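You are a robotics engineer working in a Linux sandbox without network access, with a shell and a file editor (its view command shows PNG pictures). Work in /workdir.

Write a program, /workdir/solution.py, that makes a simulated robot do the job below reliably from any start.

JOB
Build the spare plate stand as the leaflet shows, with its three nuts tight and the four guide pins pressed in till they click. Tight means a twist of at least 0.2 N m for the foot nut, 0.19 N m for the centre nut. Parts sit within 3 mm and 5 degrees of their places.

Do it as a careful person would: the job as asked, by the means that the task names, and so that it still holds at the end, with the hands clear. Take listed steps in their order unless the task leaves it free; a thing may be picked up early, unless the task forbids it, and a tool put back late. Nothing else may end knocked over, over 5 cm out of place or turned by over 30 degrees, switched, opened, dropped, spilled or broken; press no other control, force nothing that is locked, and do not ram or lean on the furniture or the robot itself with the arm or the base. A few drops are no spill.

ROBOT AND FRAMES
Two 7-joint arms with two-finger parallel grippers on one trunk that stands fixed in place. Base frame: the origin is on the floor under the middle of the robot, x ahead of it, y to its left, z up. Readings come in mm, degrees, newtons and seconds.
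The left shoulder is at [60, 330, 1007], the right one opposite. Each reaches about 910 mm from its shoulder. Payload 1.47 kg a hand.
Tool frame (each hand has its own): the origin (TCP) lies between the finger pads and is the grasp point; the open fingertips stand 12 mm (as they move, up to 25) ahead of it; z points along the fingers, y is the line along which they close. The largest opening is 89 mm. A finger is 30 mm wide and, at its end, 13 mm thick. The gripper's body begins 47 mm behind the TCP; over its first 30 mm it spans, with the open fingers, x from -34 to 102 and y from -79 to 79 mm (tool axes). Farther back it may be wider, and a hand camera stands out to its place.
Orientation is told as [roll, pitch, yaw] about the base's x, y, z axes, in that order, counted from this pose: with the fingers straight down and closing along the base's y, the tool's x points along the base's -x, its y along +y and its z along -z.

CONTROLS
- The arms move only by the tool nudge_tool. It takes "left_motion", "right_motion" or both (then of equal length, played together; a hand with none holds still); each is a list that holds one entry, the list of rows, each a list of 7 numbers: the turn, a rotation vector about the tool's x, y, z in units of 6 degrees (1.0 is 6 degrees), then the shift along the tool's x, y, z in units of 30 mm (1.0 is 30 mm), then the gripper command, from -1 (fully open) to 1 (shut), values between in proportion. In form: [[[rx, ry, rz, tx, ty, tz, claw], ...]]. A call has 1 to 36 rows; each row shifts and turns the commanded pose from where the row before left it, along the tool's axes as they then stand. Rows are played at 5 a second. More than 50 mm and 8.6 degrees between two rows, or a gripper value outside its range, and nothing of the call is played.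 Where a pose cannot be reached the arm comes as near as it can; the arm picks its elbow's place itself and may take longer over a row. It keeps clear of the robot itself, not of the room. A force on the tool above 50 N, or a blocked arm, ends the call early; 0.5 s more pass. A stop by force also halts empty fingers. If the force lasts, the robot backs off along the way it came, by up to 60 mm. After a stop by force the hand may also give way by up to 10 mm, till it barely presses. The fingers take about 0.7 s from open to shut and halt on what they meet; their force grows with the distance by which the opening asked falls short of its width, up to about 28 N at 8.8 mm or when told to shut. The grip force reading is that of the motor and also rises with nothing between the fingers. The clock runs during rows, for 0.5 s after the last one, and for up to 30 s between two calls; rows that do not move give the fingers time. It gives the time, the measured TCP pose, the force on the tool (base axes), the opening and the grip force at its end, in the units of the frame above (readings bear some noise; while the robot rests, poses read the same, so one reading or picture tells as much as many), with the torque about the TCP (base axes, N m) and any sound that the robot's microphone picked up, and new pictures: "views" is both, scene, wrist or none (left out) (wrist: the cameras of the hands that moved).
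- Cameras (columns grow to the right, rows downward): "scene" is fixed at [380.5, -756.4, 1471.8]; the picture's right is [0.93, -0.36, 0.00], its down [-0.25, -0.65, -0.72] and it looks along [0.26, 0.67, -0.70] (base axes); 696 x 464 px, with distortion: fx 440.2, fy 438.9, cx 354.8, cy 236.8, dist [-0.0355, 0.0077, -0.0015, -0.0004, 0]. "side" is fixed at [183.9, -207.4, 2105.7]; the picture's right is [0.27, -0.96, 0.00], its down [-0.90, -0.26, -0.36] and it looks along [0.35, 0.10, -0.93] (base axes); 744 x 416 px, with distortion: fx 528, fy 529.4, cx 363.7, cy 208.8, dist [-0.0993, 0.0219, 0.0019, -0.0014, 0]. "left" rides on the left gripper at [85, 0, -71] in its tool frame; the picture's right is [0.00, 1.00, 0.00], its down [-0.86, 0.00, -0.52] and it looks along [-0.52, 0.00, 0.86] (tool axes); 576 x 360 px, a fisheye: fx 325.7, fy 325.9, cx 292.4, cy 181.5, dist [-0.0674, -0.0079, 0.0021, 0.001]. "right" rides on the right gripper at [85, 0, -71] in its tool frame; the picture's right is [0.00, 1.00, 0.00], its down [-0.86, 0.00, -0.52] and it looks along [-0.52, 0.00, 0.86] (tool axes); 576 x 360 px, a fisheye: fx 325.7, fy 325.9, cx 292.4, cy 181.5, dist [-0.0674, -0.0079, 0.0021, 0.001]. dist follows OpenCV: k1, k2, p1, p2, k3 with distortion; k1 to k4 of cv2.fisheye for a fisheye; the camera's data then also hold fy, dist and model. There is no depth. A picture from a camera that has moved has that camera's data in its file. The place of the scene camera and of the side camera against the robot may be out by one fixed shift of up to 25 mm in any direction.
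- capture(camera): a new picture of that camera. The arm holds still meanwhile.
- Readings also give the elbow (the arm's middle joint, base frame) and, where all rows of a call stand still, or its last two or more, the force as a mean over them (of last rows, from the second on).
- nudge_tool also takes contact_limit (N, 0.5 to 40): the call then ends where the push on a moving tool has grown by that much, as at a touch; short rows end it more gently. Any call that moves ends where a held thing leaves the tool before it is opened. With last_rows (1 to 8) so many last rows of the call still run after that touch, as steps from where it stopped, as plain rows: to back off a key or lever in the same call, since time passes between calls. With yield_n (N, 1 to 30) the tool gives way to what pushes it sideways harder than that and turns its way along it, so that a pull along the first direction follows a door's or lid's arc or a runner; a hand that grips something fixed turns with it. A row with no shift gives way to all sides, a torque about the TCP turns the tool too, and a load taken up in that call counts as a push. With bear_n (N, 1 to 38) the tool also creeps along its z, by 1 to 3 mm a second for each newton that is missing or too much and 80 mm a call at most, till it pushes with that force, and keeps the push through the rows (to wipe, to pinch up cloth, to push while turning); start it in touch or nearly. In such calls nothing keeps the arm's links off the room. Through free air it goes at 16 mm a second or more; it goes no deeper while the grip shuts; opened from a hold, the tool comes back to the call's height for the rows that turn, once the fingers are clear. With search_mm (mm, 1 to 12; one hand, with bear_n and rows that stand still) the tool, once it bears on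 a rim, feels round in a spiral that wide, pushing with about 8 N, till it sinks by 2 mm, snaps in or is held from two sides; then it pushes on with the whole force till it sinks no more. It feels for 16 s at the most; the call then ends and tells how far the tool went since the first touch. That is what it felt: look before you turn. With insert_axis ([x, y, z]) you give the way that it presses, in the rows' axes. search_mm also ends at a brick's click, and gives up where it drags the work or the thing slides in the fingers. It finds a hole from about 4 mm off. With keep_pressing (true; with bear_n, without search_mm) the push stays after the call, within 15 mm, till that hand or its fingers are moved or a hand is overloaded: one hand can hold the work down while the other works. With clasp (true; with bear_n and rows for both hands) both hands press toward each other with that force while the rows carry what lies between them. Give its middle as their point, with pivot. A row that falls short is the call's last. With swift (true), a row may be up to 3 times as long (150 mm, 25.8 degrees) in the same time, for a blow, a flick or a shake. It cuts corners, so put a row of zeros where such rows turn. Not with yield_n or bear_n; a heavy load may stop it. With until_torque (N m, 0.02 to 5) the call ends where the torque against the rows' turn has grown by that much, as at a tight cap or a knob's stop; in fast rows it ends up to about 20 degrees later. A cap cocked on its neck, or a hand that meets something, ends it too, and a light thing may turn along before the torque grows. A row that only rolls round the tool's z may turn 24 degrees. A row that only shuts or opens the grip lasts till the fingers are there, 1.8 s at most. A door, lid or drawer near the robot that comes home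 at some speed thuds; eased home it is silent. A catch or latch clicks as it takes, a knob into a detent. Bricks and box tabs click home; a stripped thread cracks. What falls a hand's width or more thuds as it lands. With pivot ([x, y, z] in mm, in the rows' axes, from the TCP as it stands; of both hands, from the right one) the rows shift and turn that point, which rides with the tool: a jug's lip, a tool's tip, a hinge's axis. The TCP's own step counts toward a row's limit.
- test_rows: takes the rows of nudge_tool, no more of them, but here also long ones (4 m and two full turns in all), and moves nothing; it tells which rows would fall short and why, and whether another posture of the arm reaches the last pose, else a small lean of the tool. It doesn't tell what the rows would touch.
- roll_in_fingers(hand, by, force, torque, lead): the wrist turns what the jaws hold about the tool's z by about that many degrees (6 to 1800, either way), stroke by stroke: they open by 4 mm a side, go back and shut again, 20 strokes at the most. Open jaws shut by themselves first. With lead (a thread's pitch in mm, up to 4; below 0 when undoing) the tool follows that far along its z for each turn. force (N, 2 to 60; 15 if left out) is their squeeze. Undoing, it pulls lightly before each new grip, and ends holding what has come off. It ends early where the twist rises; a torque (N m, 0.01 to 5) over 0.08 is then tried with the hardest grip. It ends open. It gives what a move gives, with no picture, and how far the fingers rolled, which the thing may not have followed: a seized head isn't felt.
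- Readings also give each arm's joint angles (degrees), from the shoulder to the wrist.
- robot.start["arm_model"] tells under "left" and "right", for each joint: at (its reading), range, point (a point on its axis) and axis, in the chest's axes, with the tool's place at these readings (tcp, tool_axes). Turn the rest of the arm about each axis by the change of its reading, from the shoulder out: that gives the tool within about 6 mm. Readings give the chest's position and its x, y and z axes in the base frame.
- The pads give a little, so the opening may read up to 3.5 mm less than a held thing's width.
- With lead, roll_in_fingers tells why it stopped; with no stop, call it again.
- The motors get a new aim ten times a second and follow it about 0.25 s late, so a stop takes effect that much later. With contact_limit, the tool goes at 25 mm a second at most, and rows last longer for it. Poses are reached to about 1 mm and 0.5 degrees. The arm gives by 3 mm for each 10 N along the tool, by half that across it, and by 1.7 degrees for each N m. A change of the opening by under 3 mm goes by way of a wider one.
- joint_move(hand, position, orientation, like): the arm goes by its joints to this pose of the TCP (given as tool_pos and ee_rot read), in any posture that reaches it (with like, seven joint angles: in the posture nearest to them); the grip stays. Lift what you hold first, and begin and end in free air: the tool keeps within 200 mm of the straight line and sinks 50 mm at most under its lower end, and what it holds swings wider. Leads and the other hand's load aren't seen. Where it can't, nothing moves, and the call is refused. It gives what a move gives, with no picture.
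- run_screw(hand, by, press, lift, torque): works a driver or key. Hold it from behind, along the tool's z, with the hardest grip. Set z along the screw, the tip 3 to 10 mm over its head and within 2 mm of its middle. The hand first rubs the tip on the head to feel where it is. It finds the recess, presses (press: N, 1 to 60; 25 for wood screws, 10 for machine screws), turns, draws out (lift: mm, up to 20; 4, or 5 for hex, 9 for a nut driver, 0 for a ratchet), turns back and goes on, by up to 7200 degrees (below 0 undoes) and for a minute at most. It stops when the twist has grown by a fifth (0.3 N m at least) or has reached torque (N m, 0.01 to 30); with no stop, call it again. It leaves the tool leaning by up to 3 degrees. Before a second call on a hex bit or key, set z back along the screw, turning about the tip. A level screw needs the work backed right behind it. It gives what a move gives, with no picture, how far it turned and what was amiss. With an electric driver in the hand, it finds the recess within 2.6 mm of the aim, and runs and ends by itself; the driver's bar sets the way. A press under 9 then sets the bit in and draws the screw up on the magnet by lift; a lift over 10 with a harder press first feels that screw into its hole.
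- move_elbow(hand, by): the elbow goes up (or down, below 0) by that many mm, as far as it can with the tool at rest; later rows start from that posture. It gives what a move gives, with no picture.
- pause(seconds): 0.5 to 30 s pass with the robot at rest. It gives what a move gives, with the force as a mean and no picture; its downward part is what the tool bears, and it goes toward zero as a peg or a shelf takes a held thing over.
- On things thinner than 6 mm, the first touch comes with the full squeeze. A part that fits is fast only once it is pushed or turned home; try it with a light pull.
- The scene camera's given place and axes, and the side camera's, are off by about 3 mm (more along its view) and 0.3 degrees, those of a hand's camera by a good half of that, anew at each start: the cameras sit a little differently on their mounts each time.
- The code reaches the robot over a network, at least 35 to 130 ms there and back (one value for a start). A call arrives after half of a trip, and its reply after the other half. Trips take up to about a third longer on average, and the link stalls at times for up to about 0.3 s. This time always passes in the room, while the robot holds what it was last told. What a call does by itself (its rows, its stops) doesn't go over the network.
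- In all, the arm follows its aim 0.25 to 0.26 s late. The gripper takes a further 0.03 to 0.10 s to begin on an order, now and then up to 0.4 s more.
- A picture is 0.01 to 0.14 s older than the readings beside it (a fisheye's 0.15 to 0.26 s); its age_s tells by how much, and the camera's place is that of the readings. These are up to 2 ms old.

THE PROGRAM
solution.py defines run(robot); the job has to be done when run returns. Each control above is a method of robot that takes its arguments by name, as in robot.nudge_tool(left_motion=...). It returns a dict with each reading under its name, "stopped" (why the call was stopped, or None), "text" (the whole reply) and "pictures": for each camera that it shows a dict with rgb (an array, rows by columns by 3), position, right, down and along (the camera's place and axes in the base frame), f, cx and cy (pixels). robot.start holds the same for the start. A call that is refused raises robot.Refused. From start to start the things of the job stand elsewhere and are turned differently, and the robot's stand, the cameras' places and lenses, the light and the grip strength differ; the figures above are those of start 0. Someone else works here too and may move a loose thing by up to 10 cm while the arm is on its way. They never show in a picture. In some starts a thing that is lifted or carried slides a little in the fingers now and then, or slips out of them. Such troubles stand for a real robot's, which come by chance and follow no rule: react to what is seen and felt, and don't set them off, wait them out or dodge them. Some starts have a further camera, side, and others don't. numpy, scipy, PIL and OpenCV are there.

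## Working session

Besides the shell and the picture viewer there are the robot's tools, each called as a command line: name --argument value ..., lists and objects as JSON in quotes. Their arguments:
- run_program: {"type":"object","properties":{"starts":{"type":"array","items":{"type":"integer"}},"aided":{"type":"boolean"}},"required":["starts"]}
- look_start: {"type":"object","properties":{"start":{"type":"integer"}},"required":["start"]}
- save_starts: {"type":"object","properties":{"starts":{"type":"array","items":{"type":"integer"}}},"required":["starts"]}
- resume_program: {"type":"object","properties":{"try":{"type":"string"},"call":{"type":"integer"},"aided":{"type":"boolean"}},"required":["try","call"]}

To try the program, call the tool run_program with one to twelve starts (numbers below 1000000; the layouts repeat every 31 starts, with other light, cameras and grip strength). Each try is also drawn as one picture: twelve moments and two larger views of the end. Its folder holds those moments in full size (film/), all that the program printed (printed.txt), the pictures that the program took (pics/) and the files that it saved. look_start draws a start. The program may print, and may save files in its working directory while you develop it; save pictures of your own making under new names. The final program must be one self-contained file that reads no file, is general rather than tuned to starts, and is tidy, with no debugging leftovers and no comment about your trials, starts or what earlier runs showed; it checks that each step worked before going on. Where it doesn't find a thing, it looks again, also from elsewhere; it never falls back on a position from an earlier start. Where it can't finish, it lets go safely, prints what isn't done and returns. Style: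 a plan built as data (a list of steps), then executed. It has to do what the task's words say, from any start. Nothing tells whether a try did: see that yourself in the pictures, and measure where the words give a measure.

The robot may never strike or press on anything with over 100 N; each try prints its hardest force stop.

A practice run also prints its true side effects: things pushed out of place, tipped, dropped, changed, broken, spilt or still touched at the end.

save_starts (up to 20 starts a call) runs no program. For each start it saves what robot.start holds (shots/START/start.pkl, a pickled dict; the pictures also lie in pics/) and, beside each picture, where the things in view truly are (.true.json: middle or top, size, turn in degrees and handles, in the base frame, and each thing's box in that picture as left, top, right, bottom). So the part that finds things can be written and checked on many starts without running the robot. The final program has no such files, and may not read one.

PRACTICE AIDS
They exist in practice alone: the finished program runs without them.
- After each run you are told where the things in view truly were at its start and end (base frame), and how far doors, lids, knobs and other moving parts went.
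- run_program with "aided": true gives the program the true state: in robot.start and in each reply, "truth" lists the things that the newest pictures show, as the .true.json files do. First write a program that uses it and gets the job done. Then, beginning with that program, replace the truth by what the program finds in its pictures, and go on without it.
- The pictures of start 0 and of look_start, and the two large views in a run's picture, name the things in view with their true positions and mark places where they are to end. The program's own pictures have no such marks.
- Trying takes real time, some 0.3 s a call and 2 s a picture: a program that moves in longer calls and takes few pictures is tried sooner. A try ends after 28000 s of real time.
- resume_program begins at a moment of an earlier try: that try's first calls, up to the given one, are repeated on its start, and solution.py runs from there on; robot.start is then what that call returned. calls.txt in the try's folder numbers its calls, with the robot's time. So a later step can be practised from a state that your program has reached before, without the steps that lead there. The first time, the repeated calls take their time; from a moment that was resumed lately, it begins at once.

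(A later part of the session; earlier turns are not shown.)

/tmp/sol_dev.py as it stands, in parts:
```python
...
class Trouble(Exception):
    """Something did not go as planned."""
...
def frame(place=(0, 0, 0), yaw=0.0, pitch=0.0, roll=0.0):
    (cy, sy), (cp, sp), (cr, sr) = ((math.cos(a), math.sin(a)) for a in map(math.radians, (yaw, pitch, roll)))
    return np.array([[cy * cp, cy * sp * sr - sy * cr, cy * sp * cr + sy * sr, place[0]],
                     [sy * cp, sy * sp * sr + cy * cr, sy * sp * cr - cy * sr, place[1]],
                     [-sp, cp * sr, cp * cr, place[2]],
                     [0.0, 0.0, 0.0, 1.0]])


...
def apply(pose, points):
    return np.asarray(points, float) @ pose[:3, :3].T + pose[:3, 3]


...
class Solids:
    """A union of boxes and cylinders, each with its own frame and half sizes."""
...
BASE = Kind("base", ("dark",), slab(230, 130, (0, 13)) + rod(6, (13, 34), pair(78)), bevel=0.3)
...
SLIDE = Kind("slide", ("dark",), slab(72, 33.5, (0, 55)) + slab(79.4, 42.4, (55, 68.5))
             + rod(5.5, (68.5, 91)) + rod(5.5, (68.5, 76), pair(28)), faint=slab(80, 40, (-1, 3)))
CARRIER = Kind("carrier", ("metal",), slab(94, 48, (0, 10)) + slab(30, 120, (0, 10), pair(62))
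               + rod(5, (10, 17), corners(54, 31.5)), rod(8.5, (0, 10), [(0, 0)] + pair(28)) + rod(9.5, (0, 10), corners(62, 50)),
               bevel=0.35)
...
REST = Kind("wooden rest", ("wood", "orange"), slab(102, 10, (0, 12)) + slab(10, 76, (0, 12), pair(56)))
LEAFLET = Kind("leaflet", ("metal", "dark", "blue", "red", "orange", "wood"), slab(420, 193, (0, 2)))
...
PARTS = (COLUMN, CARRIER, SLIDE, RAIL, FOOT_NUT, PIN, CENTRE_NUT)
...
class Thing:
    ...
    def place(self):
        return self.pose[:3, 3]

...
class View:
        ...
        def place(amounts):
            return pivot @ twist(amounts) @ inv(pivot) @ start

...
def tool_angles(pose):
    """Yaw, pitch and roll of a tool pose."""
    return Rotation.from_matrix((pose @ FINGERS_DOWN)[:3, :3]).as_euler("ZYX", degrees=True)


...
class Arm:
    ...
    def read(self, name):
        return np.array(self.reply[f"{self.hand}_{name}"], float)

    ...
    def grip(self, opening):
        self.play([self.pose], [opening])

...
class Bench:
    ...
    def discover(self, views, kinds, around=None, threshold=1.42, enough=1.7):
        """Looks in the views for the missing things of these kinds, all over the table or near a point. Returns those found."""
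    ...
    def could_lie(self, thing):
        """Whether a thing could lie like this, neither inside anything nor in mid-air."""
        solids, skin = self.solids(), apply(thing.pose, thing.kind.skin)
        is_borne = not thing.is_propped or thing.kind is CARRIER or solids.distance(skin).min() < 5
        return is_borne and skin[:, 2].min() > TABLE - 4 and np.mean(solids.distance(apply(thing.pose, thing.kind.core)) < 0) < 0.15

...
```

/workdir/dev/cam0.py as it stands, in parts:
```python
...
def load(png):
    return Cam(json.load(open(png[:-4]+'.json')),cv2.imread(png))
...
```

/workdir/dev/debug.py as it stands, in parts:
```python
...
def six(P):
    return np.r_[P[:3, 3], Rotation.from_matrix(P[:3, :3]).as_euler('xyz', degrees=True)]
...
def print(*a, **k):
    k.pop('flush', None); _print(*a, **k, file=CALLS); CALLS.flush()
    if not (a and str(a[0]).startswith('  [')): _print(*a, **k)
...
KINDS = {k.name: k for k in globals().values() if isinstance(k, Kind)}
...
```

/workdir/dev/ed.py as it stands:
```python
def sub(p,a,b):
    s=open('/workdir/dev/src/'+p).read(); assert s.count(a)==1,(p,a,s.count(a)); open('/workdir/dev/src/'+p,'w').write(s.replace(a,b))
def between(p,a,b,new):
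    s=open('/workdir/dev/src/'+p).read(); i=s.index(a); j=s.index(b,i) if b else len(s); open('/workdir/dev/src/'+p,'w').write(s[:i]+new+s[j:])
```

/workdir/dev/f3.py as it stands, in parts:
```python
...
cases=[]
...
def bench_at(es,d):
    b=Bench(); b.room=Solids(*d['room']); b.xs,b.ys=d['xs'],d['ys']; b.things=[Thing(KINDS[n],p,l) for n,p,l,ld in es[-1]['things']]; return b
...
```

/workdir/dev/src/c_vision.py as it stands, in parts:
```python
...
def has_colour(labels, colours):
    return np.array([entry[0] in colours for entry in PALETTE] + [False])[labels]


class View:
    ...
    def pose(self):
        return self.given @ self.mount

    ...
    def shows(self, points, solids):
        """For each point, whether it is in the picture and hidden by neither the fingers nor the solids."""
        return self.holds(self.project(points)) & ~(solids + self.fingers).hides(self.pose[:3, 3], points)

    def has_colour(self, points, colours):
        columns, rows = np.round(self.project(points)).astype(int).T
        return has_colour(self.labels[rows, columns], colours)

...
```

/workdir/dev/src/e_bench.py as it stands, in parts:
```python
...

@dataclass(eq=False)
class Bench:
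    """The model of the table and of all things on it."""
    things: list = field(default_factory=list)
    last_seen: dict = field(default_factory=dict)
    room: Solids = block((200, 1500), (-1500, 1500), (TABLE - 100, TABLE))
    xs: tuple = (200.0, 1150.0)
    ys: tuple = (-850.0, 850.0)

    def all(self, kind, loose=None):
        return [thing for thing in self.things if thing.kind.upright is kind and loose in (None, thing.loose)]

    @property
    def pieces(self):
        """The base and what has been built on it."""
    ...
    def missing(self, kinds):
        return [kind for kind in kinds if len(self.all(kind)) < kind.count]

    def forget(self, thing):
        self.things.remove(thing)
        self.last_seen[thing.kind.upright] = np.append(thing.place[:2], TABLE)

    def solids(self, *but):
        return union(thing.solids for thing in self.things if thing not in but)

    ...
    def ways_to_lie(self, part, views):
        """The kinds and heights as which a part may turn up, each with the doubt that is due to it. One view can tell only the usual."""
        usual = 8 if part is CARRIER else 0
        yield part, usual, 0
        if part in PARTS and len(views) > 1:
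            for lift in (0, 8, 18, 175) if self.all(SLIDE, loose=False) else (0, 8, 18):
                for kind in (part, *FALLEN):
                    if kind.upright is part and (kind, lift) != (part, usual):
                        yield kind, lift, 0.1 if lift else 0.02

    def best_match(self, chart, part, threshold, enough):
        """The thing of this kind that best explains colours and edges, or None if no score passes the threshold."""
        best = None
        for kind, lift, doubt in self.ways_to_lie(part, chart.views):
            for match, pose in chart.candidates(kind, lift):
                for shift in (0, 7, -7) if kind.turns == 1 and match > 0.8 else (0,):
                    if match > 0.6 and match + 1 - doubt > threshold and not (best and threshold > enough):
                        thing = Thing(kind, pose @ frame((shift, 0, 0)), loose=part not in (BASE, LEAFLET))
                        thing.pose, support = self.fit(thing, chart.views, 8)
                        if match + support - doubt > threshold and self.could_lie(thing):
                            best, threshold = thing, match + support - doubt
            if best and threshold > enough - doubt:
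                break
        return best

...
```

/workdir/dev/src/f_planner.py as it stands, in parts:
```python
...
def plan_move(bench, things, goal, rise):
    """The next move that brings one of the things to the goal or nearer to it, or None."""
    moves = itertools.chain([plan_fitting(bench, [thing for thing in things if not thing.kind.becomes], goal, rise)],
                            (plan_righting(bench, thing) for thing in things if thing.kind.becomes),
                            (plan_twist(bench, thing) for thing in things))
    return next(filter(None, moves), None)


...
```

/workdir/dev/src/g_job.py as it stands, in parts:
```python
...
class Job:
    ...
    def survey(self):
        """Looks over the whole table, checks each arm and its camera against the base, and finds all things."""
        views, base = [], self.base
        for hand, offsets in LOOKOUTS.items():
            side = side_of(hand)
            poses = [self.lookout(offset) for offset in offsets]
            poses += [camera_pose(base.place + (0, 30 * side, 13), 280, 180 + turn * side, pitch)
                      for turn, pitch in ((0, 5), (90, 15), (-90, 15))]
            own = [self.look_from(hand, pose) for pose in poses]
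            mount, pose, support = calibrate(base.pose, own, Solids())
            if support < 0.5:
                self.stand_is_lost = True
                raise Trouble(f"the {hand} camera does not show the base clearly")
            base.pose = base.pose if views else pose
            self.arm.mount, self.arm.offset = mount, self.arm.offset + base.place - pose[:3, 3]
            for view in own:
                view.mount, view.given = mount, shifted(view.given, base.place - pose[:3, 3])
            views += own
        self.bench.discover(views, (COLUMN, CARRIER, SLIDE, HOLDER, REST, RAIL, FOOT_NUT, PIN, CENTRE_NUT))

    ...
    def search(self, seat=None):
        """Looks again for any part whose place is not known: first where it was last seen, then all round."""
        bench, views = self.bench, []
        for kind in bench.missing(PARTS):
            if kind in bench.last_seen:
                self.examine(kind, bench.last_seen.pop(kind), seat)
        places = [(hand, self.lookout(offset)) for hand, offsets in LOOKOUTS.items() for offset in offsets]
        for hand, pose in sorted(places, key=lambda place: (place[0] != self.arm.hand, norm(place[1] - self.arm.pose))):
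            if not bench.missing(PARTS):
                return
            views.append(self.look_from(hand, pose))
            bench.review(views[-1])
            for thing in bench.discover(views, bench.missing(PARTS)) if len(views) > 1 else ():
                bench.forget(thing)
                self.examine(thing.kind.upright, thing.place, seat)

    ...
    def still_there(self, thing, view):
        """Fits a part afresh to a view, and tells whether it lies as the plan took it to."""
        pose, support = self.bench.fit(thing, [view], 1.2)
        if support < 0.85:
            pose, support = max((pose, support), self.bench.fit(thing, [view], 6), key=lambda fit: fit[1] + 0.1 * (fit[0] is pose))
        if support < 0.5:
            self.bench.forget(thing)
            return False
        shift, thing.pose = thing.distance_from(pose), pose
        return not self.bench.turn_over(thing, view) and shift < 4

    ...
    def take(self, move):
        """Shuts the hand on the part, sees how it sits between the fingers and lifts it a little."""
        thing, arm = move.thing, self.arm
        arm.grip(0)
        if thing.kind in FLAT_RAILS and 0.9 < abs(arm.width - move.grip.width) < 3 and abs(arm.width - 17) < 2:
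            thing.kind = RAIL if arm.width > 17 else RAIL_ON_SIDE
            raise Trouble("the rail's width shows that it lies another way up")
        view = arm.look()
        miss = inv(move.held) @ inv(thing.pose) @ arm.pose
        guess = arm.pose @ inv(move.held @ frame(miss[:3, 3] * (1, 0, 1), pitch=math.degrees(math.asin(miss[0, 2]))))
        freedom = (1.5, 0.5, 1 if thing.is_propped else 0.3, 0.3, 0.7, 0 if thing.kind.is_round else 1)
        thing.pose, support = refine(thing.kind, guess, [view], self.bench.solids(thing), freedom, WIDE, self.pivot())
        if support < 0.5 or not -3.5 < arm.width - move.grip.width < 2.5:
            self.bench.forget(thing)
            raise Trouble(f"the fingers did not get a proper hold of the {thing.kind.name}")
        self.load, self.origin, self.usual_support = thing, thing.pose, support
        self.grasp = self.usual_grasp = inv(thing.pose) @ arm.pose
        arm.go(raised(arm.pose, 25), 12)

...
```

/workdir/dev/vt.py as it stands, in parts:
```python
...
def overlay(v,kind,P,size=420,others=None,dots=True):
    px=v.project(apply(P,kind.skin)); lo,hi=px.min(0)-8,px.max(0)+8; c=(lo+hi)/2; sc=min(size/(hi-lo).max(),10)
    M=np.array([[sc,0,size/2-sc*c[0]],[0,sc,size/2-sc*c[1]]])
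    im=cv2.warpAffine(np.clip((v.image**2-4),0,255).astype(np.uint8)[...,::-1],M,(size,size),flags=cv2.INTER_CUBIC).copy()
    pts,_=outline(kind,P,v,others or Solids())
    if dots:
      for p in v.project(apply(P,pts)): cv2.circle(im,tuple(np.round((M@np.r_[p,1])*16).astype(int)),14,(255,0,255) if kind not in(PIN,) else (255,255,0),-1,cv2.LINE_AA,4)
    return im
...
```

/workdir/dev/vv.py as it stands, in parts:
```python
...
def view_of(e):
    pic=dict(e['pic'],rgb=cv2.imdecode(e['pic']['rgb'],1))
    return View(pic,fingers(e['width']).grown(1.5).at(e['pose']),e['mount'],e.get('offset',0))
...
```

```bash
cd /workdir; sed -n 248,294p runs/032_start95/trace.txt | cut -c1-200 | grep -v pause; sed -n 586,720p runs/032_start95/trace.txt | grep "^  \[" | cut -c1-200 | grep -v "stand 0\|stand 1\|sight_stand" | head -40; cat dev/v3.py; OMP_NUM_THREADS=1 python dev/v3.py 'foot nut' 032_start95:{234,237,240,243,245,248,251,254}
```

```text
  [213 466] plan fit left foot nut [805.21 198.7  740.     0.     0.     0.  ] lean -18.0 cost 4.17 goal [628.93  -1.6  758.97] cpu 0.28
214 472.0 nudge l17  [803.8, 198.3, 832.5] [-0.1, -18.1, 30.2] F[-0.9, 0.6, 0.9] T[0.03, -0.01, 0.01] w40.0 0.0 J[4, 61, 20]  
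  [216 473] fit still_there fit foot nut [805.77 199.16 740.     0.     0.     0.  ] change [0.56 0.46 0.   0.   0.   0.  ] sup 0.91
217 475.4 nudge l3 {'contact_limit': 8} [803.8, 197.0, 799.0] [-0.1, -18.1, 30.2] F[0.1, -0.5, 0.8] T[0.03, -0.01, 0.0] w40.0 0.1 J[4, 64, 19]  
218 476.9 nudge l2 {'contact_limit': 8} [803.6, 198.4, 774.6] [0.0, -18.0, 29.7] F[0.8, -0.4, 0.4] T[-0.01, 0.01, 0.0] w40.0 0.0 J[4, 66, 19]  
  [220 478] fit still_there fit foot nut [806.11 199.15 740.     0.     0.     0.  ] change [ 0.35 -0.01  0.    0.    0.    0.  ] sup 0.96
221 479.0 nudge l1  [803.5, 198.3, 770.2] [0.0, -18.0, 30.2] F[-0.2, 0.2, -0.1] T[0.02, 0.02, 0.02] w40.0 0.0 J[4, 66, 18]  
222 480.1 nudge l1  [803.7, 198.3, 770.7] [-0.1, -18.0, 30.2] F[0.1, 0.5, -0.4] T[0.0, -0.03, 0.01] w27.4 25.4 J[4, 66, 18]  
  [224 481] fit carry_out take foot nut [805.8  199.81 740.    -0.24   0.23   0.17] change [-0.1   0.29 -0.   -0.16  0.27 -0.  ] sup 0.99
225 482.9 nudge l3  [803.8, 197.7, 796.1] [-0.1, -18.0, 30.2] F[0.4, -0.1, -0.5] T[0.01, -0.05, 0.01] w27.4 26.3 J[4, 64, 19]  
226 490.9 nudge l18  [630.2, -5.4, 827.8] [0.2, -18.6, 90.5] F[0.0, -0.1, -1.0] T[0.0, 0.0, 0.01] w0.0 21.2 J[31, 61, 12]  
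  [228 492] load foot nut change [-0.    0.01 -0.4  -0.    0.   -0.  ] sup 0.73 mid [629.93  -3.19 805.72]
put on the second foot nut: the foot nut has slipped in the hand
229 496.3 nudge l1  [630.3, -6.0, 828.8] [0.1, -18.5, 90.5] F[-0.3, -0.9, 0.3] T[0.04, 0.01, 0.01] w0.0 20.8 J[31, 61, 12] STOP row 1 (left): the held thing left the tool 
put on the second foot nut: the part slipped out of the left hand
230 497.1 nudge l1  [630.3, -6.0, 828.8] [0.1, -18.5, 90.5] F[0.6, -1.0, -0.6] T[0.02, -0.02, 0.01] w0.0 20.4 J[31, 61, 12]  
  [230 497] DROP foot nut [629.92  -3.16 798.12   0.17  -0.11  60.53]
231 498.1 nudge l2  [630.4, -6.5, 858.1] [0.1, -18.4, 90.5] F[-0.5, -1.2, -1.0] T[0.03, -0.02, 0.0] w0.0 20.5 J[32, 61, 12]  
  [231 498] STEP 6 put on the second foot nut
232 504.1 nudge l25  [645.1, 13.8, 1075.9] [-0.2, 12.1, -150.3] F[0.0, -0.4, 1.1] T[-0.01, 0.03, -0.01] w88.9 0.1 J[34, 42, -5]  
235 508.1 nudge l10  [597.0, 15.8, 1074.8] [0.1, 31.0, 149.8] F[-0.7, -0.2, 0.0] T[0.0, -0.02, 0.0] w88.9 0.0 J[27, 6, 4]  
238 512.1 nudge l10  [623.1, -24.1, 1075.5] [0.2, 12.0, 89.7] F[0.8, -0.3, -0.1] T[-0.01, 0.06, 0.01] w88.9 0.1 J[23, 42, 11]  
  [240 513] fit examine confirm foot nut [629.22  -2.28 764.97   0.    -0.01  90.54] change [ 0.28 -0.68  0.    0.01  0.01  0.  ] sup 0.31
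  [240 513] confirm foot nut 0.31 0.68 [0. 0. 0.]
  [240 513] discover examine 3 ['foot nut'] -> foot nut [609. -56. 740.   0.   0.   0.] cpu 7.93
  [240 513] plan fit right foot nut [608.73 -55.86 740.     0.     0.     0.  ] lean -25.0 cost 8.14 goal [628.93  -1.6  758.97] cpu 6.04
241 532.7 nudge l23  [277.7, 620.4, 1118.6] [0.1, 0.0, -127.2] F[0.2, 0.1, 0.1] T[0.03, 0.01, 0.0] w88.9 0.0 J[-22, -24, -23]  
242 539.5 nudge r27  [606.9, -52.2, 835.6] [0.3, -25.2, 90.0] F[-0.1, 0.0, 1.0] T[0.03, -0.03, 0.01] w40.5 0.1 J[8, 32, 15]  
  [244 540] fit still_there fit foot nut [609.   -56.92 740.     0.     0.     0.  ] change [ 0.28 -1.06  0.    0.    0.    0.  ] sup 0.27
  [244 540] fit still_there fit foot nut [609.49 -57.49 740.     0.     0.     0.  ] change [ 0.76 -1.63  0.    0.    0.    0.  ] sup 0.3
245 548.1 nudge r29  [609.6, -29.7, 953.4] [0.1, 12.1, -93.4] F[-0.5, -0.1, 0.2] T[0.0, -0.03, 0.02] w88.6 0.0 J[-6, 32, 42]  
246 549.1 move_ r {'by': 150} [609.8, -29.4, 953.9] [0.2, 12.1, -93.4] F[0.4, 0.4, 0.4] T[0.01, 0.01, 0.01] w88.6 0.0 J[0, 30, 33]  ['right hand out of reach, approached as far as the arm can: row 1']
249 552.9 nudge r10  [574.7, -72.4, 952.6] [0.0, 31.0, -153.4] F[0.6, -0.5, -0.7] T[-0.02, -0.02, 0.01] w88.6 0.3 J[2, 5, 25]  
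252 556.8 nudge r10  [630.3, -70.4, 955.4] [0.1, 12.2, 146.3] F[0.5, 0.8, 0.9] T[0.01, -0.01, -0.02] w88.6 0.1 J[17, 27, 14]  
  [254 558] fit examine confirm foot nut [629.08  -1.86 764.96  -0.    -0.    90.54] change [ 0.15 -0.26 -0.01  0.    0.    0.  ] sup 0.2
  [254 558] confirm foot nut 0.2 0.26 [0. 0. 0.]
  [534 1350] discover examine 3 ['foot nut'] -> cpu 6.5
  [540 1364] discover search 2 ['foot nut'] -> foot nut on its edge [608. -54. 740.   0.   0.  61.] cpu 10.92
  [549 1388] fit examine confirm foot nut [629.01  -1.65 765.    -0.     0.    90.54] change [ 0.07 -0.05  0.03 -0.    0.    0.  ] sup 0.21
  [549 1388] confirm foot nut 0.21 0.07 [0. 0. 0.]
  [549 1388] discover examine 3 ['foot nut'] -> foot nut on its edge [609. -54. 740.   0.   0. 100.] cpu 7.91
  [549 1388] plan stage left foot nut on its edge [609.29 -53.63 740.     0.     0.    99.67] lean 10.0 cost 2.0 goal [619.53 -80.47 740.  ] cpu 2.92
  [554 1414] fit still_there fit foot nut on its edge [609.23 -53.35 740.     0.     0.    99.75] change [-0.07  0.28  0.    0.    0.    0.07] sup 0.42
  [554 1414] fit still_there fit foot nut on its edge [609.18 -53.27 740.     0.     0.   100.66] change [-0.12  0.36  0.    0.    0.    0.98] sup 0.4
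  [563 1428] fit examine confirm foot nut [628.66  -2.18 764.92  -0.01  -0.01  90.54] change [-0.27 -0.58 -0.05  0.01 -0.01  0.  ] sup 0.22
  [563 1428] confirm foot nut 0.22 0.59 [0. 0. 0.]
  [563 1428] discover examine 3 ['foot nut'] -> foot nut on its edge [609. -54. 740.   0.   0.  79.] cpu 7.49
  [563 1428] plan stage left foot nut on its edge [609.01 -53.68 740.     0.     0.    78.97] lean 10.0 cost 2.05 goal [619.53 -80.47 740.  ] cpu 2.53
  [566 1441] fit still_there fit foot nut on its edge [609.4  -53.07 740.     0.     0.    79.02] change [0.38 0.62 0.   0.   0.   0.05] sup 0.4
  [566 1441] fit still_there fit foot nut on its edge [610.15 -52.75 740.     0.     0.    81.08] change [1.14 0.93 0.   0.   0.   2.11] sup 0.52
  [570 1446] fit still_there fit foot nut on its edge [609.94 -51.5  740.     0.     0.    81.09] change [-0.21  1.26  0.    0.    0.    0.02] sup 0.53
  [570 1446] fit still_there fit foot nut on its edge [610.   -51.44 740.     0.     0.    81.63] change [-0.15  1.31  0.    0.    0.    0.56] sup 0.57
  [574 1449] fit carry_out take foot nut on its edge [609.69 -51.79 739.99   0.3    0.14  81.11] change [-0.09 -0.32 -0.01 -0.14  0.02  0.06] sup 0.65
  [578 1454] load foot nut on its edge change [-0.35  0.08 -1.36  0.    1.6   0.07] sup 0.66 mid [620.69 -80.83 798.03]
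  [585 1462] fit still_there fit foot nut on its edge [619.52 -80.95 740.     0.     0.   149.98] change [-0.01 -0.48  0.    0.    0.   -0.02] sup 0.32
  [585 1462] fit still_there fit foot nut on its edge [617.73 -84.   740.     0.     0.   147.72] change [-1.81 -3.53  0.    0.    0.   -2.28] sup 0.33
  [594 1475] fit examine confirm foot nut [628.8   -1.13 765.02  -0.01   0.01  90.54] change [-0.14  0.47  0.05 -0.01 -0.01 -0.  ] sup 0.31
  [594 1475] confirm foot nut 0.31 0.47 [0. 0. 0.]
  [594 1475] discover examine 3 ['foot nut'] -> foot nut [604. -72. 740.   0.   0.   0.] cpu 8.06
  [594 1475] plan fit right foot nut [604.24 -72.07 740.     0.     0.     0.  ] lean -18.0 cost 3.61 goal [628.93  -1.6  758.97] cpu 0.65
  [598 1500] fit still_there fit foot nut [604.39 -71.63 740.     0.     0.     0.  ] change [0.15 0.44 0.   0.   0.   0.  ] sup 0.56
  [598 1500] fit still_there fit foot nut [604.41 -71.57 740.     0.     0.     0.  ] change [0.18 0.5  0.   0.   0.   0.  ] sup 0.56
  [598 1500] plan tip left foot nut upside down [604.39 -71.63 740.     0.     0.     0.  ] lean -25.0 cost 4.82 goal [587.53 239.53 759.5 ] cpu 3.43
  [603 1521] fit still_there fit foot nut upside down [605.23 -70.41 740.     0.     0.     0.  ] change [0.84 1.22 0.   0.   0.   0.  ] sup 0.94
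  [603 1521] plan fit right foot nut [605.23 -70.41 740.     0.     0.     0.  ] lean -18.0 cost 3.37 goal [628.93  -1.6  758.97] cpu 0.65
  [607 1538] fit still_there fit foot nut [604.36 -71.38 740.     0.     0.     0.  ] change [-0.87 -0.96  0.    0.    0.    0.  ] sup 0.62
  [607 1538] fit still_there fit foot nut [604.29 -71.51 740.     0.     0.     0.  ] change [-0.94 -1.1   0.    0.    0.    0.  ] sup 0.58
  [607 1538] plan tip right foot nut upside down [604.36 -71.38 740.     0.     0.     0.  ] lean -25.0 cost 4.78 goal [587.53 239.53 759.5 ] cpu 2.97
  [610 1551] fit still_there fit foot nut upside down [604.21 -71.83 740.     0.     0.     0.  ] change [-0.14 -0.45  0.    0.    0.    0.  ] sup 0.89
  [614 1556] fit still_there fit foot nut upside down [604.62 -71.75 740.     0.     0.     0.  ] change [0.41 0.07 0.   0.   0.   0.  ] sup 0.77
  [614 1556] fit still_there fit foot nut upside down [604.76 -71.8  740.     0.     0.     0.  ] change [0.54 0.03 0.   0.   0.   0.  ] sup 0.71
  [618 1560] fit carry_out take foot nut upside down [604.33 -72.34 739.97   0.14   0.53  -0.15] change [-0.51 -0.45 -0.03 -0.13  0.05 -0.  ] sup 0.71
  [622 1574] load foot nut upside down change [ 1.76 -0.01  1.36 -0.    1.17  0.07] sup 0.98 mid [579.05 241.42 805.16]
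  [630 1584] fit still_there fit foot nut on its edge [577.77 240.94 740.     0.     0.    -0.09] change [-1.77  1.4   0.    0.    0.   -0.09] sup 0.68
  [630 1584] fit still_there fit foot nut on its edge [577.56 241.09 740.     0.     0.    -0.7 ] change [-1.98  1.55  0.    0.    0.   -0.7 ] sup 0.85
  [630 1584] plan stage left foot nut on its edge [577.56 241.09 740.     0.     0.    -0.7 ] lean 18.0 cost 2.62 goal [619.53 -80.47 740.  ] cpu 4.24
# v3.py NAME RUN:call ... : zoom on things of that true name
import sys,os; A=sys.argv[1:]; sys.argv=sys.argv[:1]
exec(open('/workdir/dev/vv.py').read())
ims=[]; R=int(os.environ.get('R',40))
for a in A[1:]:
    run,c=a.split(':'); L=logs(run); e=L[min(L,key=lambda k:abs(k-int(c)))]; v=view_of(e); rgb=cv2.imdecode(e['pic']['rgb'],1)[...,::-1]
    for t in e['truth']:
        if t['name']==A[0] and v.holds(v.project(np.array(t['centre'],float))):
            x,y=v.project(np.array(t['centre'],float)); im=cv2.resize(cv2.getRectSubPix(np.ascontiguousarray(rgb),(2*R,2*R),(float(x),float(y))),(320,320),interpolation=cv2.INTER_CUBIC)
            cv2.putText(im,f"{run[-7:]} {e['call']} tilt {t['tilt']} z {t['centre'][2]}",(5,18),0,.55,(0,255,255)); ims.append(im)
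while len(ims)%4: ims.append(ims[0]*0)
cv2.imwrite('/tmp/a.png',np.vstack([np.hstack(ims[i:i+4]) for i in range(0,len(ims),4)]))
```

View /tmp/a.png

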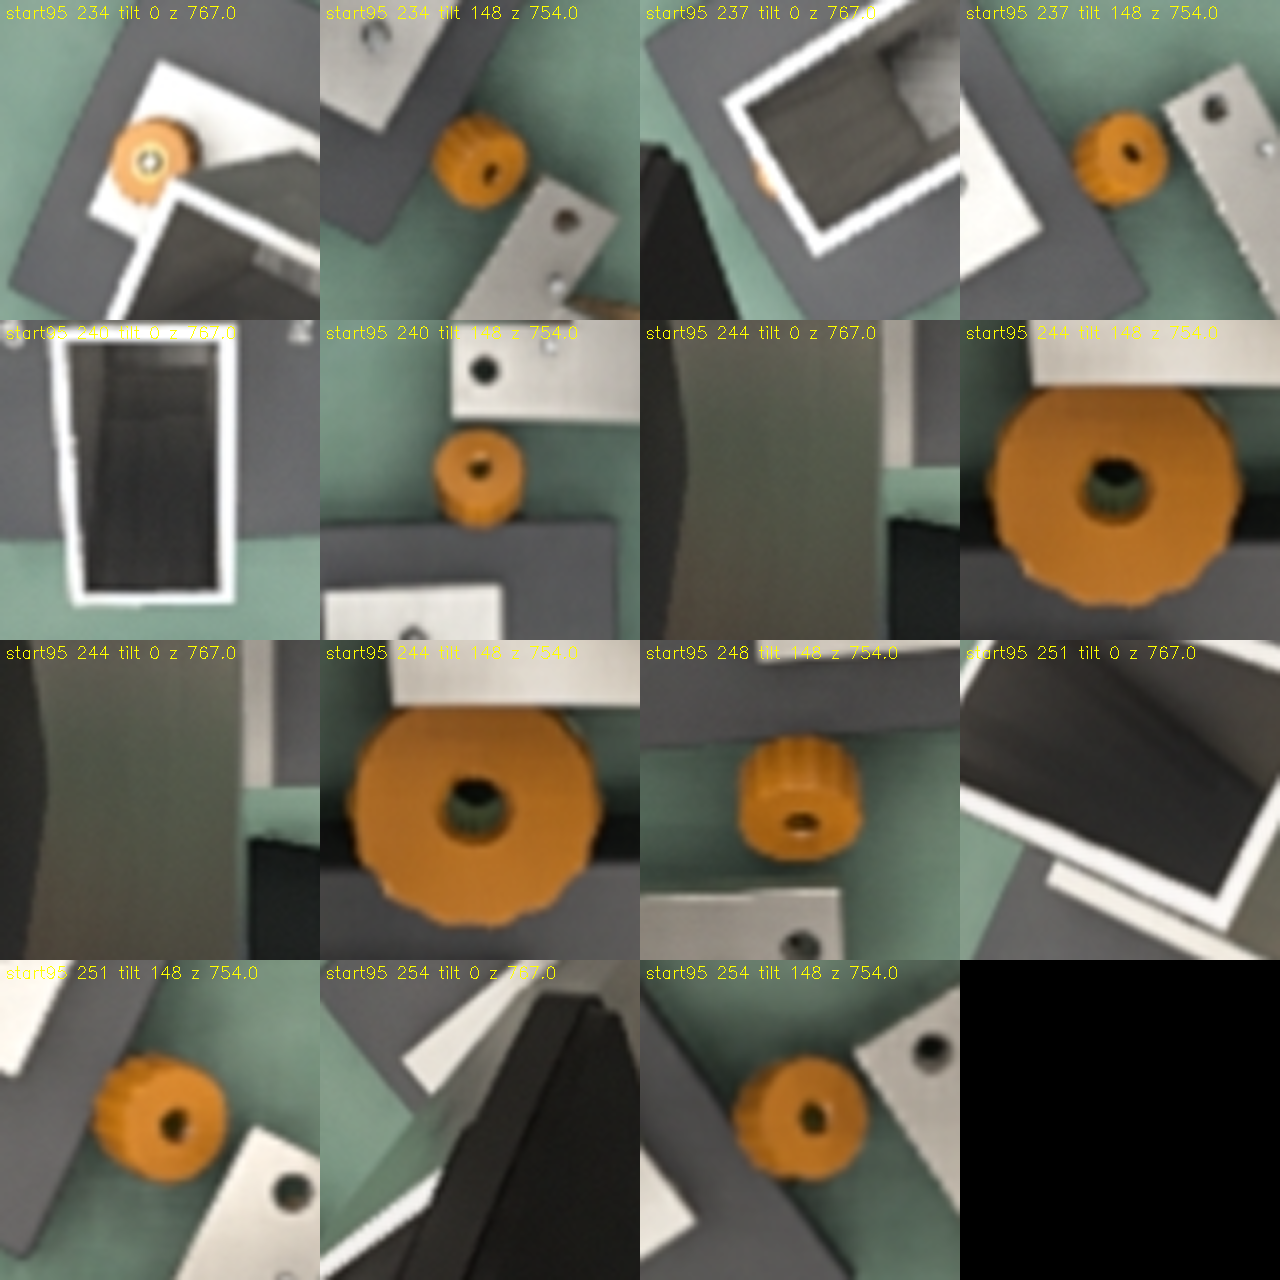

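```bash
cd /workdir; cat > /tmp/e.py <<'EOF'
exec(open('dev/ed.py').read())
sub('e_bench.py', '''                for shift in (0, 7, -7) if kind.turns == 1 and match > 0.8 else (0,):
                    if match > 0.6 and match + 1 - doubt > threshold and not (best and threshold > enough):
                        thing = Thing(kind, pose @ frame((shift, 0, 0)), loose=part not in (BASE, LEAFLET))
''', '''                for change in variations(kind, lift == PROPPED) if match > 0.75 else [frame()]:
                    if match > 0.6 and match + 1 - doubt > threshold and not (best and threshold > enough):
                        thing = Thing(kind, pose @ change, loose=part not in (BASE, LEAFLET))
''')
sub('e_bench.py', '''        usual = 8 if part is CARRIER else 0
''', '''        usual = PROPPED if part is CARRIER else 0
''')
sub('e_bench.py', '''for lift in (0, 8, 18, 175) if self.all(SLIDE, loose=False) else (0, 8, 18):''', '''for lift in (0, PROPPED, 18, 175) if self.all(SLIDE, loose=False) else (0, PROPPED, 18):''')
sub('e_bench.py', '''@dataclass(eq=False)
class Bench:''', '''PROPPED = 8


def variations(kind, is_propped):
    """Changes of a candidate's pose that are worth a fit of their own: along a one-ended part, and leaning against an edge."""
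    changes, middle = [frame((shift, 0, 0)) for shift in ((0, 7, -7) if kind.turns == 1 else (0,))], frame((0, 0, kind.height / 2))
    if is_propped and kind.height < 20 and kind is not CARRIER:
        leans = [(yaw, 30) for yaw in range(0, 360, 45)] if kind.is_round else [(0, 16), (180, 16), (90, 30), (270, 30)]
        changes += [middle @ frame(yaw=yaw, pitch=lean) @ frame(yaw=-yaw) @ inv(middle) for yaw, lean in leans]
    return changes


@dataclass(eq=False)
class Bench:''')
EOF
python /tmp/e.py; export OMP_NUM_THREADS=1; (timeout 560 python dev/f3.py 0 '032_start95' > /tmp/o0 2>&1 &  timeout 560 python dev/f3.py 1 '032_start95' > /tmp/o1 2>&1; wait); cat /tmp/o0 /tmp/o1 | cut -c1-200
```

```text
032_start95 240 foot nut [([609.0, -53.0, 754.0], 148)] ['BAD foot nut on its edge [ 627. -195.  740.    0.    0.  -78.] err 143.1'] 11s
032_start95 277 foot nut [([609.0, -53.0, 754.0], 148)] ['ok  foot nut [609. -50. 749.  30.   2.   0.] err 1.7'] 11s
032_start95 365 foot nut [([609.0, -53.0, 754.0], 148)] ['ok  foot nut [609. -50. 749.  32.  -1.  -0.] err 2.2'] 11s
032_start95 482 centre nut [([533.0, 120.0, 746.0], 0)] ['ok  centre nut [532. 120. 740.   0.   0.   0.] err 0.6'] 10s
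032_start95 986 rail [([694.0, 461.0, 748.0], 0)] ['ok  rail [695. 461. 740.   0.   0. 101.] err 0.5'] 1s
032_start95 1066 rail [([538.0, -1.0, 801.0], 90)] ['ok  rail on its end [538.  -0. 740.   0.   0. -61.] err 0.7'] 3s
032_start95 254 foot nut [([609.0, -53.0, 754.0], 148)] ['ok  foot nut [609. -49. 747.  29.   2.  -0.] err 0.5'] 11s
032_start95 335 carrier [([580.0, -159.0, 760.0], 0)] ['ok  carrier [ 580. -159.  751.    0.   -0.  150.] err 0.4'] 3s
032_start95 446 foot nut [([609.0, -53.0, 754.0], 148)] ['ok  foot nut [609. -51. 750.  32.  -1.   0.] err 3.6'] 11s
032_start95 594 foot nut [([604.0, -72.0, 748.0], 180)] ['ok  foot nut [604. -72. 740.   0.   0.   0.] err 0.2'] 9s
032_start95 1034 rail [([627.0, 306.0, 749.0], 90)] ['ok  rail on its side [627. 306. 740.   0.   0.  28.] err 0.4'] 1s
```

```bash
cd /workdir; cat > dev/f4.py <<'EOF'
import sys
run,call=sys.argv[1],int(sys.argv[2]); sys.argv=['x','-1',run,str(call)]
exec(open('/workdir/dev/f3.py').read())
run,c,name,es,tr,d=cases[0]
b=bench_at(es,d); views=[view_of(e) for e in es]; P=views[1].pose; around=P[:3,3]+P[:3,2]*290
print([(t.kind.name,t.place.round()) for t in b.things]); print(tr)
import sol_dev
_fit=Bench.fit
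def fit(self,thing,views,slack):
    P,s=_fit(self,thing,views,slack); m=sys._getframe(1).f_locals
    print(thing.kind.name,m['lift'],'match %.2f sup %.2f total %.2f'%(m['match'],s,m['match']+s-m['doubt']),six(P).round(),self.could_lie(Thing(thing.kind,P))); return P,s
Bench.fit=fit
b.discover(views,[KINDS[name]],around,enough=1.9)
EOF
OMP_NUM_THREADS=1 python dev/f4.py 032_start95 240 | cut -c1-400
```

```text
[('leaflet', array([ 872., -190.,  740.])), ("leaflet's board", array([ 872., -190.,  740.])), ('base', array([628.,  76., 740.])), ('carrier', array([ 557., -149.,  751.])), ('slide', array([612., 322., 740.])), ('parts holder', array([ 630., -330.,  740.])), ('rail', array([694., 463., 740.])), ('rail', array([556., 503., 740.])), ('guide pin', array([ 679., -109.,  740.])), ('guide pin', array(
[{'name': 'foot nut', 'centre': [609.0, -53.0, 754.0], 'size': [28.0, 28.0, 16.0], 'yaw': 106.0, 'tilt': 148, 'foot_top_z': [738.0, 770.0]}]
foot nut 0 match 0.84 sup 0.59 total 1.43 [609. -56. 740.   0.   0.   0.] True
foot nut 0 match 0.65 sup 0.56 total 1.20 [ 628. -195.  740.    0.    0.    0.] True
foot nut 0 match 0.64 sup 0.78 total 1.42 [533. 120. 740.   0.   0.   0.] False
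foot nut on its edge 0 match 0.81 sup 0.78 total 1.56 [ 628. -195.  740.    0.    0.  -78.] True
foot nut on its edge 0 match 0.81 sup 0.57 total 1.35 [ 633. -205.  740.    0.    0.  -73.] True
foot nut on its edge 0 match 0.81 sup 0.81 total 1.60 [ 627. -195.  740.    0.    0.  -78.] True
foot nut on its edge 0 match 0.76 sup 0.59 total 1.33 [ 631. -200.  740.    0.    0.  113.] True
foot nut on its edge 0 match 0.76 sup 0.68 total 1.42 [ 627. -196.  740.    0.    0.  103.] True
foot nut on its edge 0 match 0.76 sup 0.50 total 1.24 [ 631. -203.  740.    0.    0.  107.] True
foot nut on its edge 0 match 0.77 sup 0.63 total 1.39 [608. -54. 740.   0.   0.  67.] True
foot nut on its edge 0 match 0.77 sup 0.58 total 1.34 [610. -47. 740.   0.   0.  78.] True
foot nut on its edge 0 match 0.77 sup 0.61 total 1.36 [608. -65. 740.   0.   0.  86.] True
foot nut on its edge 0 match 0.72 sup 0.47 total 1.17 [ 608.  -58.  740.    0.    0. -105.] True
foot nut on its edge 0 match 0.73 sup 0.49 total 1.19 [ 602. -185.  740.    0.    0. -166.] True
foot nut on its edge 0 match 0.68 sup 0.64 total 1.30 [ 598. -190.  740.    0.    0.   15.] True
foot nut 8 match 0.85 sup 0.62 total 1.37 [609. -52. 749.   5.  -1.  -0.] True
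foot nut 8 match 0.85 sup 0.57 total 1.33 [606. -53. 750.  -3.  33.  -2.] True
foot nut 8 match 0.85 sup 0.67 total 1.43 [607. -57. 748. -26.  19.  -6.] True
foot nut 8 match 0.85 sup 0.74 total 1.50 [609. -57. 748. -31.   1.   0.] True
foot nut 8 match 0.85 sup 0.65 total 1.40 [612. -56. 748. -25. -18.   5.] True
foot nut 8 match 0.85 sup 0.63 total 1.38 [613. -53. 749.  -5. -32.   2.] True
foot nut 8 match 0.85 sup 0.64 total 1.39 [611. -51. 747.  22. -15.  -4.] True
foot nut 8 match 0.85 sup 0.83 total 1.58 [609. -50. 748.  29.   2.   0.] True
foot nut 8 match 0.85 sup 0.74 total 1.50 [607. -51. 746.  24.  13.   5.] True
foot nut on its edge 8 match 0.80 sup 0.71 total 1.41 [ 628. -192.  747.    0.   -0.  -77.] True
foot nut on its edge 8 match 0.80 sup 0.55 total 1.25 [ 630. -198.  747.    0.   -4.  -73.] True
foot nut on its edge 8 match 0.80 sup 0.75 total 1.45 [ 628. -191.  747.    0.   -1.  -77.] True
foot nut on its edge 8 match 0.75 sup 0.67 total 1.32 [ 629. -200.  748.   -0.    5.  107.] True
foot nut on its edge 8 match 0.79 sup 0.71 total 1.39 [609. -55. 746.  -0.   3.  80.] False
foot nut on its edge 8 match 0.79 sup 0.66 total 1.35 [609. -47. 743.  -0.   2.  90.] True
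foot nut on its edge 8 match 0.79 sup 0.62 total 1.31 [609. -64. 745.  -0.   4.  94.] True
foot nut on its edge 8 match 0.74 sup 0.69 total 1.33 [ 609.  -54.  746.    0.   -0. -103.] True
foot nut on its edge 8 match 0.72 sup 0.60 total 1.22 [ 597. -181.  746.    0.    5.   10.] True
foot nut 18 match 0.84 sup 0.60 total 1.34 [609. -52. 753.   2.   0.   0.] True
foot nut on its edge 18 match 0.77 sup 0.64 total 1.31 [613. -48. 757.  -0.  -5.  63.] True
foot nut on its edge 18 match 0.77 sup 0.45 total 1.12 [613. -44. 756.  -0.   5.  73.] True
foot nut on its edge 18 match 0.77 sup 0.47 total 1.14 [610. -55. 757.   0.  -1.  58.] False
foot nut on its edge 18 match 0.72 sup 0.64 total 1.26 [ 611.  -51.  755.    0.   -1. -120.] True
foot nut on its edge 18 match 0.77 sup 0.72 total 1.39 [ 629. -187.  757.    0.    1.  -73.] True
foot nut on its edge 18 match 0.77 sup 0.74 total 1.40 [ 632. -197.  757.    0.    1.  -79.] True
foot nut on its edge 18 match 0.77 sup 0.73 total 1.40 [ 629. -186.  757.    0.    2.  -73.] True
foot nut on its edge 18 match 0.72 sup 0.63 total 1.25 [ 632. -196.  756.   -0.    6.  111.] True
foot nut on its edge 18 match 0.71 sup 0.55 total 1.16 [ 587. -144.  753.    0.    4.    1.] True
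```

```bash
cd /workdir; for r in runs/03[012]*; do echo -n "$(basename $r | cut -c10-):$(grep -c '\] wooden rest \[' $r/trace.txt)$(grep -c '\] parts holder \[' $r/trace.txt) "; done; echo; cat > dev/w3.py <<'EOF'
# share of orange vs wood on foot nuts and rests
import sys,glob; sys.argv=sys.argv[:1]
exec(open('/workdir/dev/vv.py').read())
np.set_printoptions(precision=2,suppress=True)
for f in sorted(glob.glob('/workdir/runs/03[12]*/views.pkl')):
    run=f.split('/')[-2]; L=pickle.load(open(f,'rb')); nut=[];rest=[]
    for e in L[2:15]:
        v=view_of(e)
        for t in e['truth']:
            c=np.array(t['centre'],float)
            if t['name']=='foot nut': pts=c+np.array([(9*np.cos(a),9*np.sin(a),8) for a in np.arange(0,6.28,.3)]); out=nut
            elif t['name']=='wooden rest': pts=apply(frame(c-(0,0,6),t['yaw']),[(s*56,y,12) for s in (1,-1) for y in range(-35,36,3)]+[(x,0,12) for x in range(-50,50,3)]); out=rest
            else: continue
            ok=v.shows(pts,Solids())
            if ok.sum()<10: continue
            o,w=v.has_colour(pts[ok],('orange',)).sum(),v.has_colour(pts[ok],('wood',)).sum()
            if o+w>8: out.append(o/(o+w))
    print(run,'nut',np.percentile(nut,(0,25,50)),'rest',np.percentile(rest or [-1],(50,75,100)))
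EOF
OMP_NUM_THREADS=1 python dev/w3.py
```

```text
62:11 63:11 64:01 65:01 66:11 67:01 68:01 70:11 71:01 72:11 73:11 76:01 78:01 79:01 80:11 82:01 83:01 84:11 85:01 86:01 87:11 88:11 89:01 90:11 55:01 69:01 74:01 75:11 77:01 81:11 91:01 92:01 93:11 94:00 95:01 96:01 
031_start78 nut [0.   0.31 0.52] rest [-1. -1. -1.]
031_start79 nut [0.   0.86 1.  ] rest [-1. -1. -1.]
031_start80 nut [0.   0.76 0.98] rest [0. 0. 0.]
031_start82 nut [0.   0.48 0.52] rest [-1. -1. -1.]
031_start83 nut [0.   0.1  0.57] rest [-1. -1. -1.]
031_start84 nut [0.   0.19 1.  ] rest [0. 0. 0.]
031_start85 nut [0.   0.36 0.86] rest [-1. -1. -1.]
031_start86 nut [0.   0.57 1.  ] rest [-1. -1. -1.]
031_start87 nut [0.  0.7 1. ] rest [0. 0. 0.]
031_start88 nut [0.   0.36 1.  ] rest [0. 0. 0.]
031_start89 nut [0.   0.43 0.52] rest [-1. -1. -1.]
031_start90 nut [0.   0.   0.52] rest [0. 0. 0.]
032_start55 nut [0.   0.6  0.93] rest [-1. -1. -1.]
032_start69 nut [0.   0.   0.21] rest [-1. -1. -1.]
032_start74 nut [0.  0.  0.2] rest [0. 0. 0.]
032_start75 nut [0. 1. 1.] rest [0. 0. 0.]
032_start77 nut [0.   0.79 1.  ] rest [-1. -1. -1.]
032_start81 nut [0.   0.64 0.93] rest [0. 0. 0.]
032_start91 nut [0.   0.27 0.62] rest [0. 0. 0.]
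032_start92 nut [0.05 0.8  0.93] rest [-1. -1. -1.]
032_start93 nut [0.   0.68 1.  ] rest [0. 0. 0.]
032_start94 nut [0.   0.07 0.55] rest [0. 0. 0.]
032_start95 nut [0.   0.42 0.83] rest [0. 0. 0.]
032_start96 nut [0.11 0.6  0.84] rest [-1. -1. -1.]
```

```bash
cd /workdir; cat > /tmp/e.py <<'EOF'
exec(open('dev/ed.py').read())
sub('e_bench.py', '''    last_seen: dict = field(default_factory=dict)
''', '''    last_seen: dict = field(default_factory=dict)
    mistakes: list = field(default_factory=list)
''')
sub('e_bench.py', '''    def solids(self, *but):''', '''    def disprove(self, thing):
        """Forgets a thing that is not as it seemed, and trusts the same finding less from now on."""
        self.forget(thing)
        self.mistakes.append(thing)

    def solids(self, *but):''')
sub('e_bench.py', '''                        if match + support - doubt > threshold and self.could_lie(thing):
                            best, threshold = thing, match + support - doubt
''', '''                        repeats = sum(mistake.kind is kind and norm(mistake.place - thing.place) < 6 for mistake in self.mistakes)
                        score = match + support - doubt - 0.1 * min(repeats, 2)
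                        if score > threshold and self.could_lie(thing):
                            best, threshold = thing, score
''')
sub('g_job.py', '''        if support < 0.5:
            self.bench.forget(thing)
            return False
        shift,''', '''        if support < 0.5:
            self.bench.disprove(thing)
            return False
        shift,''')
sub('g_job.py', '''                self.bench.forget(thing)
                raise Trouble(f"the hand met something on its way down to the {thing.kind.name}")''', '''                self.bench.disprove(thing)
                raise Trouble(f"the hand met something on its way down to the {thing.kind.name}")''')
sub('g_job.py', '''            self.bench.forget(thing)
            raise Trouble(f"the fingers did not get''', '''            self.bench.disprove(thing)
            raise Trouble(f"the fingers did not get''')
sub('g_job.py', '''        self.load, self.origin, self.usual_support = thing, thing.pose, support
''', '''        if thing.kind is CARRIER:
            self.bench.last_seen[REST] = thing.place
        self.load, self.origin, self.usual_support = thing, thing.pose, support
''')
sub('g_job.py', '''        for kind in bench.missing(PARTS):
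            if kind in bench.last_seen:''', '''        for kind in bench.missing((REST, *PARTS)):
            if kind in bench.last_seen:''')
sub('g_job.py', '''"""Looks again for any part whose place is not known: first where it was last seen, then all round."""''',
 '''"""Looks again for any part whose place is not known, first where it was last seen, and for the rest that the carrier hid."""''')
EOF
python /tmp/e.py; export OMP_NUM_THREADS=1; (timeout 570 python dev/f3.py 0 '03[012]_start([0-8].|9[0-36])' > /tmp/o0 2>&1 &  timeout 570 python dev/f3.py 1 '03[012]_start([0-8].|9[0-36])' > /tmp/o1 2>&1; wait); cat /tmp/o0 /tmp/o1 | wc -l;  cat /tmp/o0 /tmp/o1 | grep -v "'ok " | cut -c1-200; cat /tmp/o0 /tmp/o1 | grep "'ok " | awk '{print $NF}' | sort -n | tail -3
```

```text
36
031_start88 831 guide pin [([534.0, -346.0, 751.0], 64)] ['BAD guide pin lying down [ 533. -346.  740.    0.    0.    1.] err 4.3'] 7s
032_start77 821 guide pin [([574.0, -264.0, 751.0], 90)] ['BAD guide pin lying down [ 574. -265.  740.    0.    0.  -72.] err 4.3'] 6s
12s
13s
31s
```

```bash
cd /workdir; cat > dev/f5.py <<'EOF'
import sys
run,call=sys.argv[1],int(sys.argv[2]); sys.argv=['x','-1',run,str(call)]
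exec(open('/workdir/dev/f3.py').read())
run,c,name,es,tr,d=cases[0]
b=bench_at(es,d); views=[view_of(e) for e in es]; P=views[1].pose; around=P[:3,3]+P[:3,2]*290
print(tr,[t for t in es[1]['truth'] if 'rest' in t['name']])
print([(t.kind.name,six(t.pose)) for t in b.discover(views,[REST],around,enough=1.9)+b.all(REST)])
f=b.discover(views,[KINDS[name]],around,enough=1.9); print([(t.kind.name,six(t.pose)) for t in f])
t0=time.time(); m=plan_move(b,f,b.all(BASE)[0].pose@frame((62,50,164)),28); print(m and (m.purpose,m.hand,m.cost,tool_angles(m.thing.pose@m.held),m.grip.width,m.goal[:3,3]),time.time()-t0)
ims=[overlay(v,f[0].kind,f[0].pose,420,Solids()) for v in views]; cv2.imwrite(f'/tmp/{call}.png',np.hstack(ims))
EOF
export OMP_NUM_THREADS=1; python dev/f5.py 031_start88 831 & python dev/f5.py 032_start77 821 > /tmp/o1; wait; cat /tmp/o1; python -c "
import cv2,numpy as np; cv2.imwrite('/tmp/a.png',np.vstack([cv2.imread(f'/tmp/{c}.png') for c in (831,821)]))"
```

```text
[{'name': 'guide pin', 'centre': [534.0, -346.0, 751.0], 'size': [14.0, 14.0, 39.0], 'yaw': 159.0, 'tilt': 64, 'foot_top_z': [735.0, 767.0]}] [{'name': 'wooden rest', 'centre': [589.0, -397.0, 746.0], 'size': [122.0, 76.0, 12.0], 'yaw': -87.0, 'tilt': 0, 'foot_top_z': [740.0, 752.0]}]
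[('wooden rest', array([ 589.41, -397.09,  740.  ,    0.  ,    0.  ,   92.99])), ('wooden rest', array([ 589.41, -397.09,  740.  ,    0.  ,    0.  ,   92.99]))]
[('guide pin lying down', array([ 536.76, -345.83,  743.95,    0.61,  -20.28,    4.  ]))]
('tip', 'right', np.float64(4.200585641155326), array([-175.74,   -4.72,   -0.58]), 14, array([584.21,  34.59, 759.3 ])) 2.989253520965576
[{'name': 'guide pin', 'centre': [574.0, -264.0, 751.0], 'size': [14.0, 14.0, 39.0], 'yaw': -163.0, 'tilt': 90, 'foot_top_z': [744.0, 758.0]}] [{'name': 'wooden rest', 'centre': [582.0, -294.0, 746.0], 'size': [122.0, 76.0, 12.0], 'yaw': -81.0, 'tilt': 0, 'foot_top_z': [740.0, 752.0]}]
[('wooden rest', array([ 581.58, -294.01,  740.  ,    0.  ,    0.  ,   98.78])), ('wooden rest', array([ 581.58, -294.01,  740.  ,    0.  ,    0.  ,   98.78]))]
[]
None 0.0001068115234375Traceback (most recent call last):
  File "/workdir/dev/f5.py", line 10, in <module>
    ims=[overlay(v,f[0].kind,f[0].pose,420,Solids()) for v in views]; cv2.imwrite(f'/tmp/{call}.png',np.hstack(ims))
                   ~^^^
IndexError: list index out of range
[ WARN:0@0.042] global loadsave.cpp:275 findDecoder imread_('/tmp/821.png'): can't open/read file: check file path/integrity
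Traceback (most recent call last):
  File "<string>", line 2, in <module>
    import cv2,numpy as np; cv2.imwrite('/tmp/a.png',np.vstack([cv2.imread(f'/tmp/{c}.png') for c in (831,821)]))
                                                     ~~~~~~~~~^^^^^^^^^^^^^^^^^^^^^^^^^^^^^^^^^^^^^^^^^^^^^^^^^^
ValueError: all the input arrays must have same number of dimensions, but the array at index 0 has 3 dimension(s) and the array at index 1 has 2 dimension(s)
```

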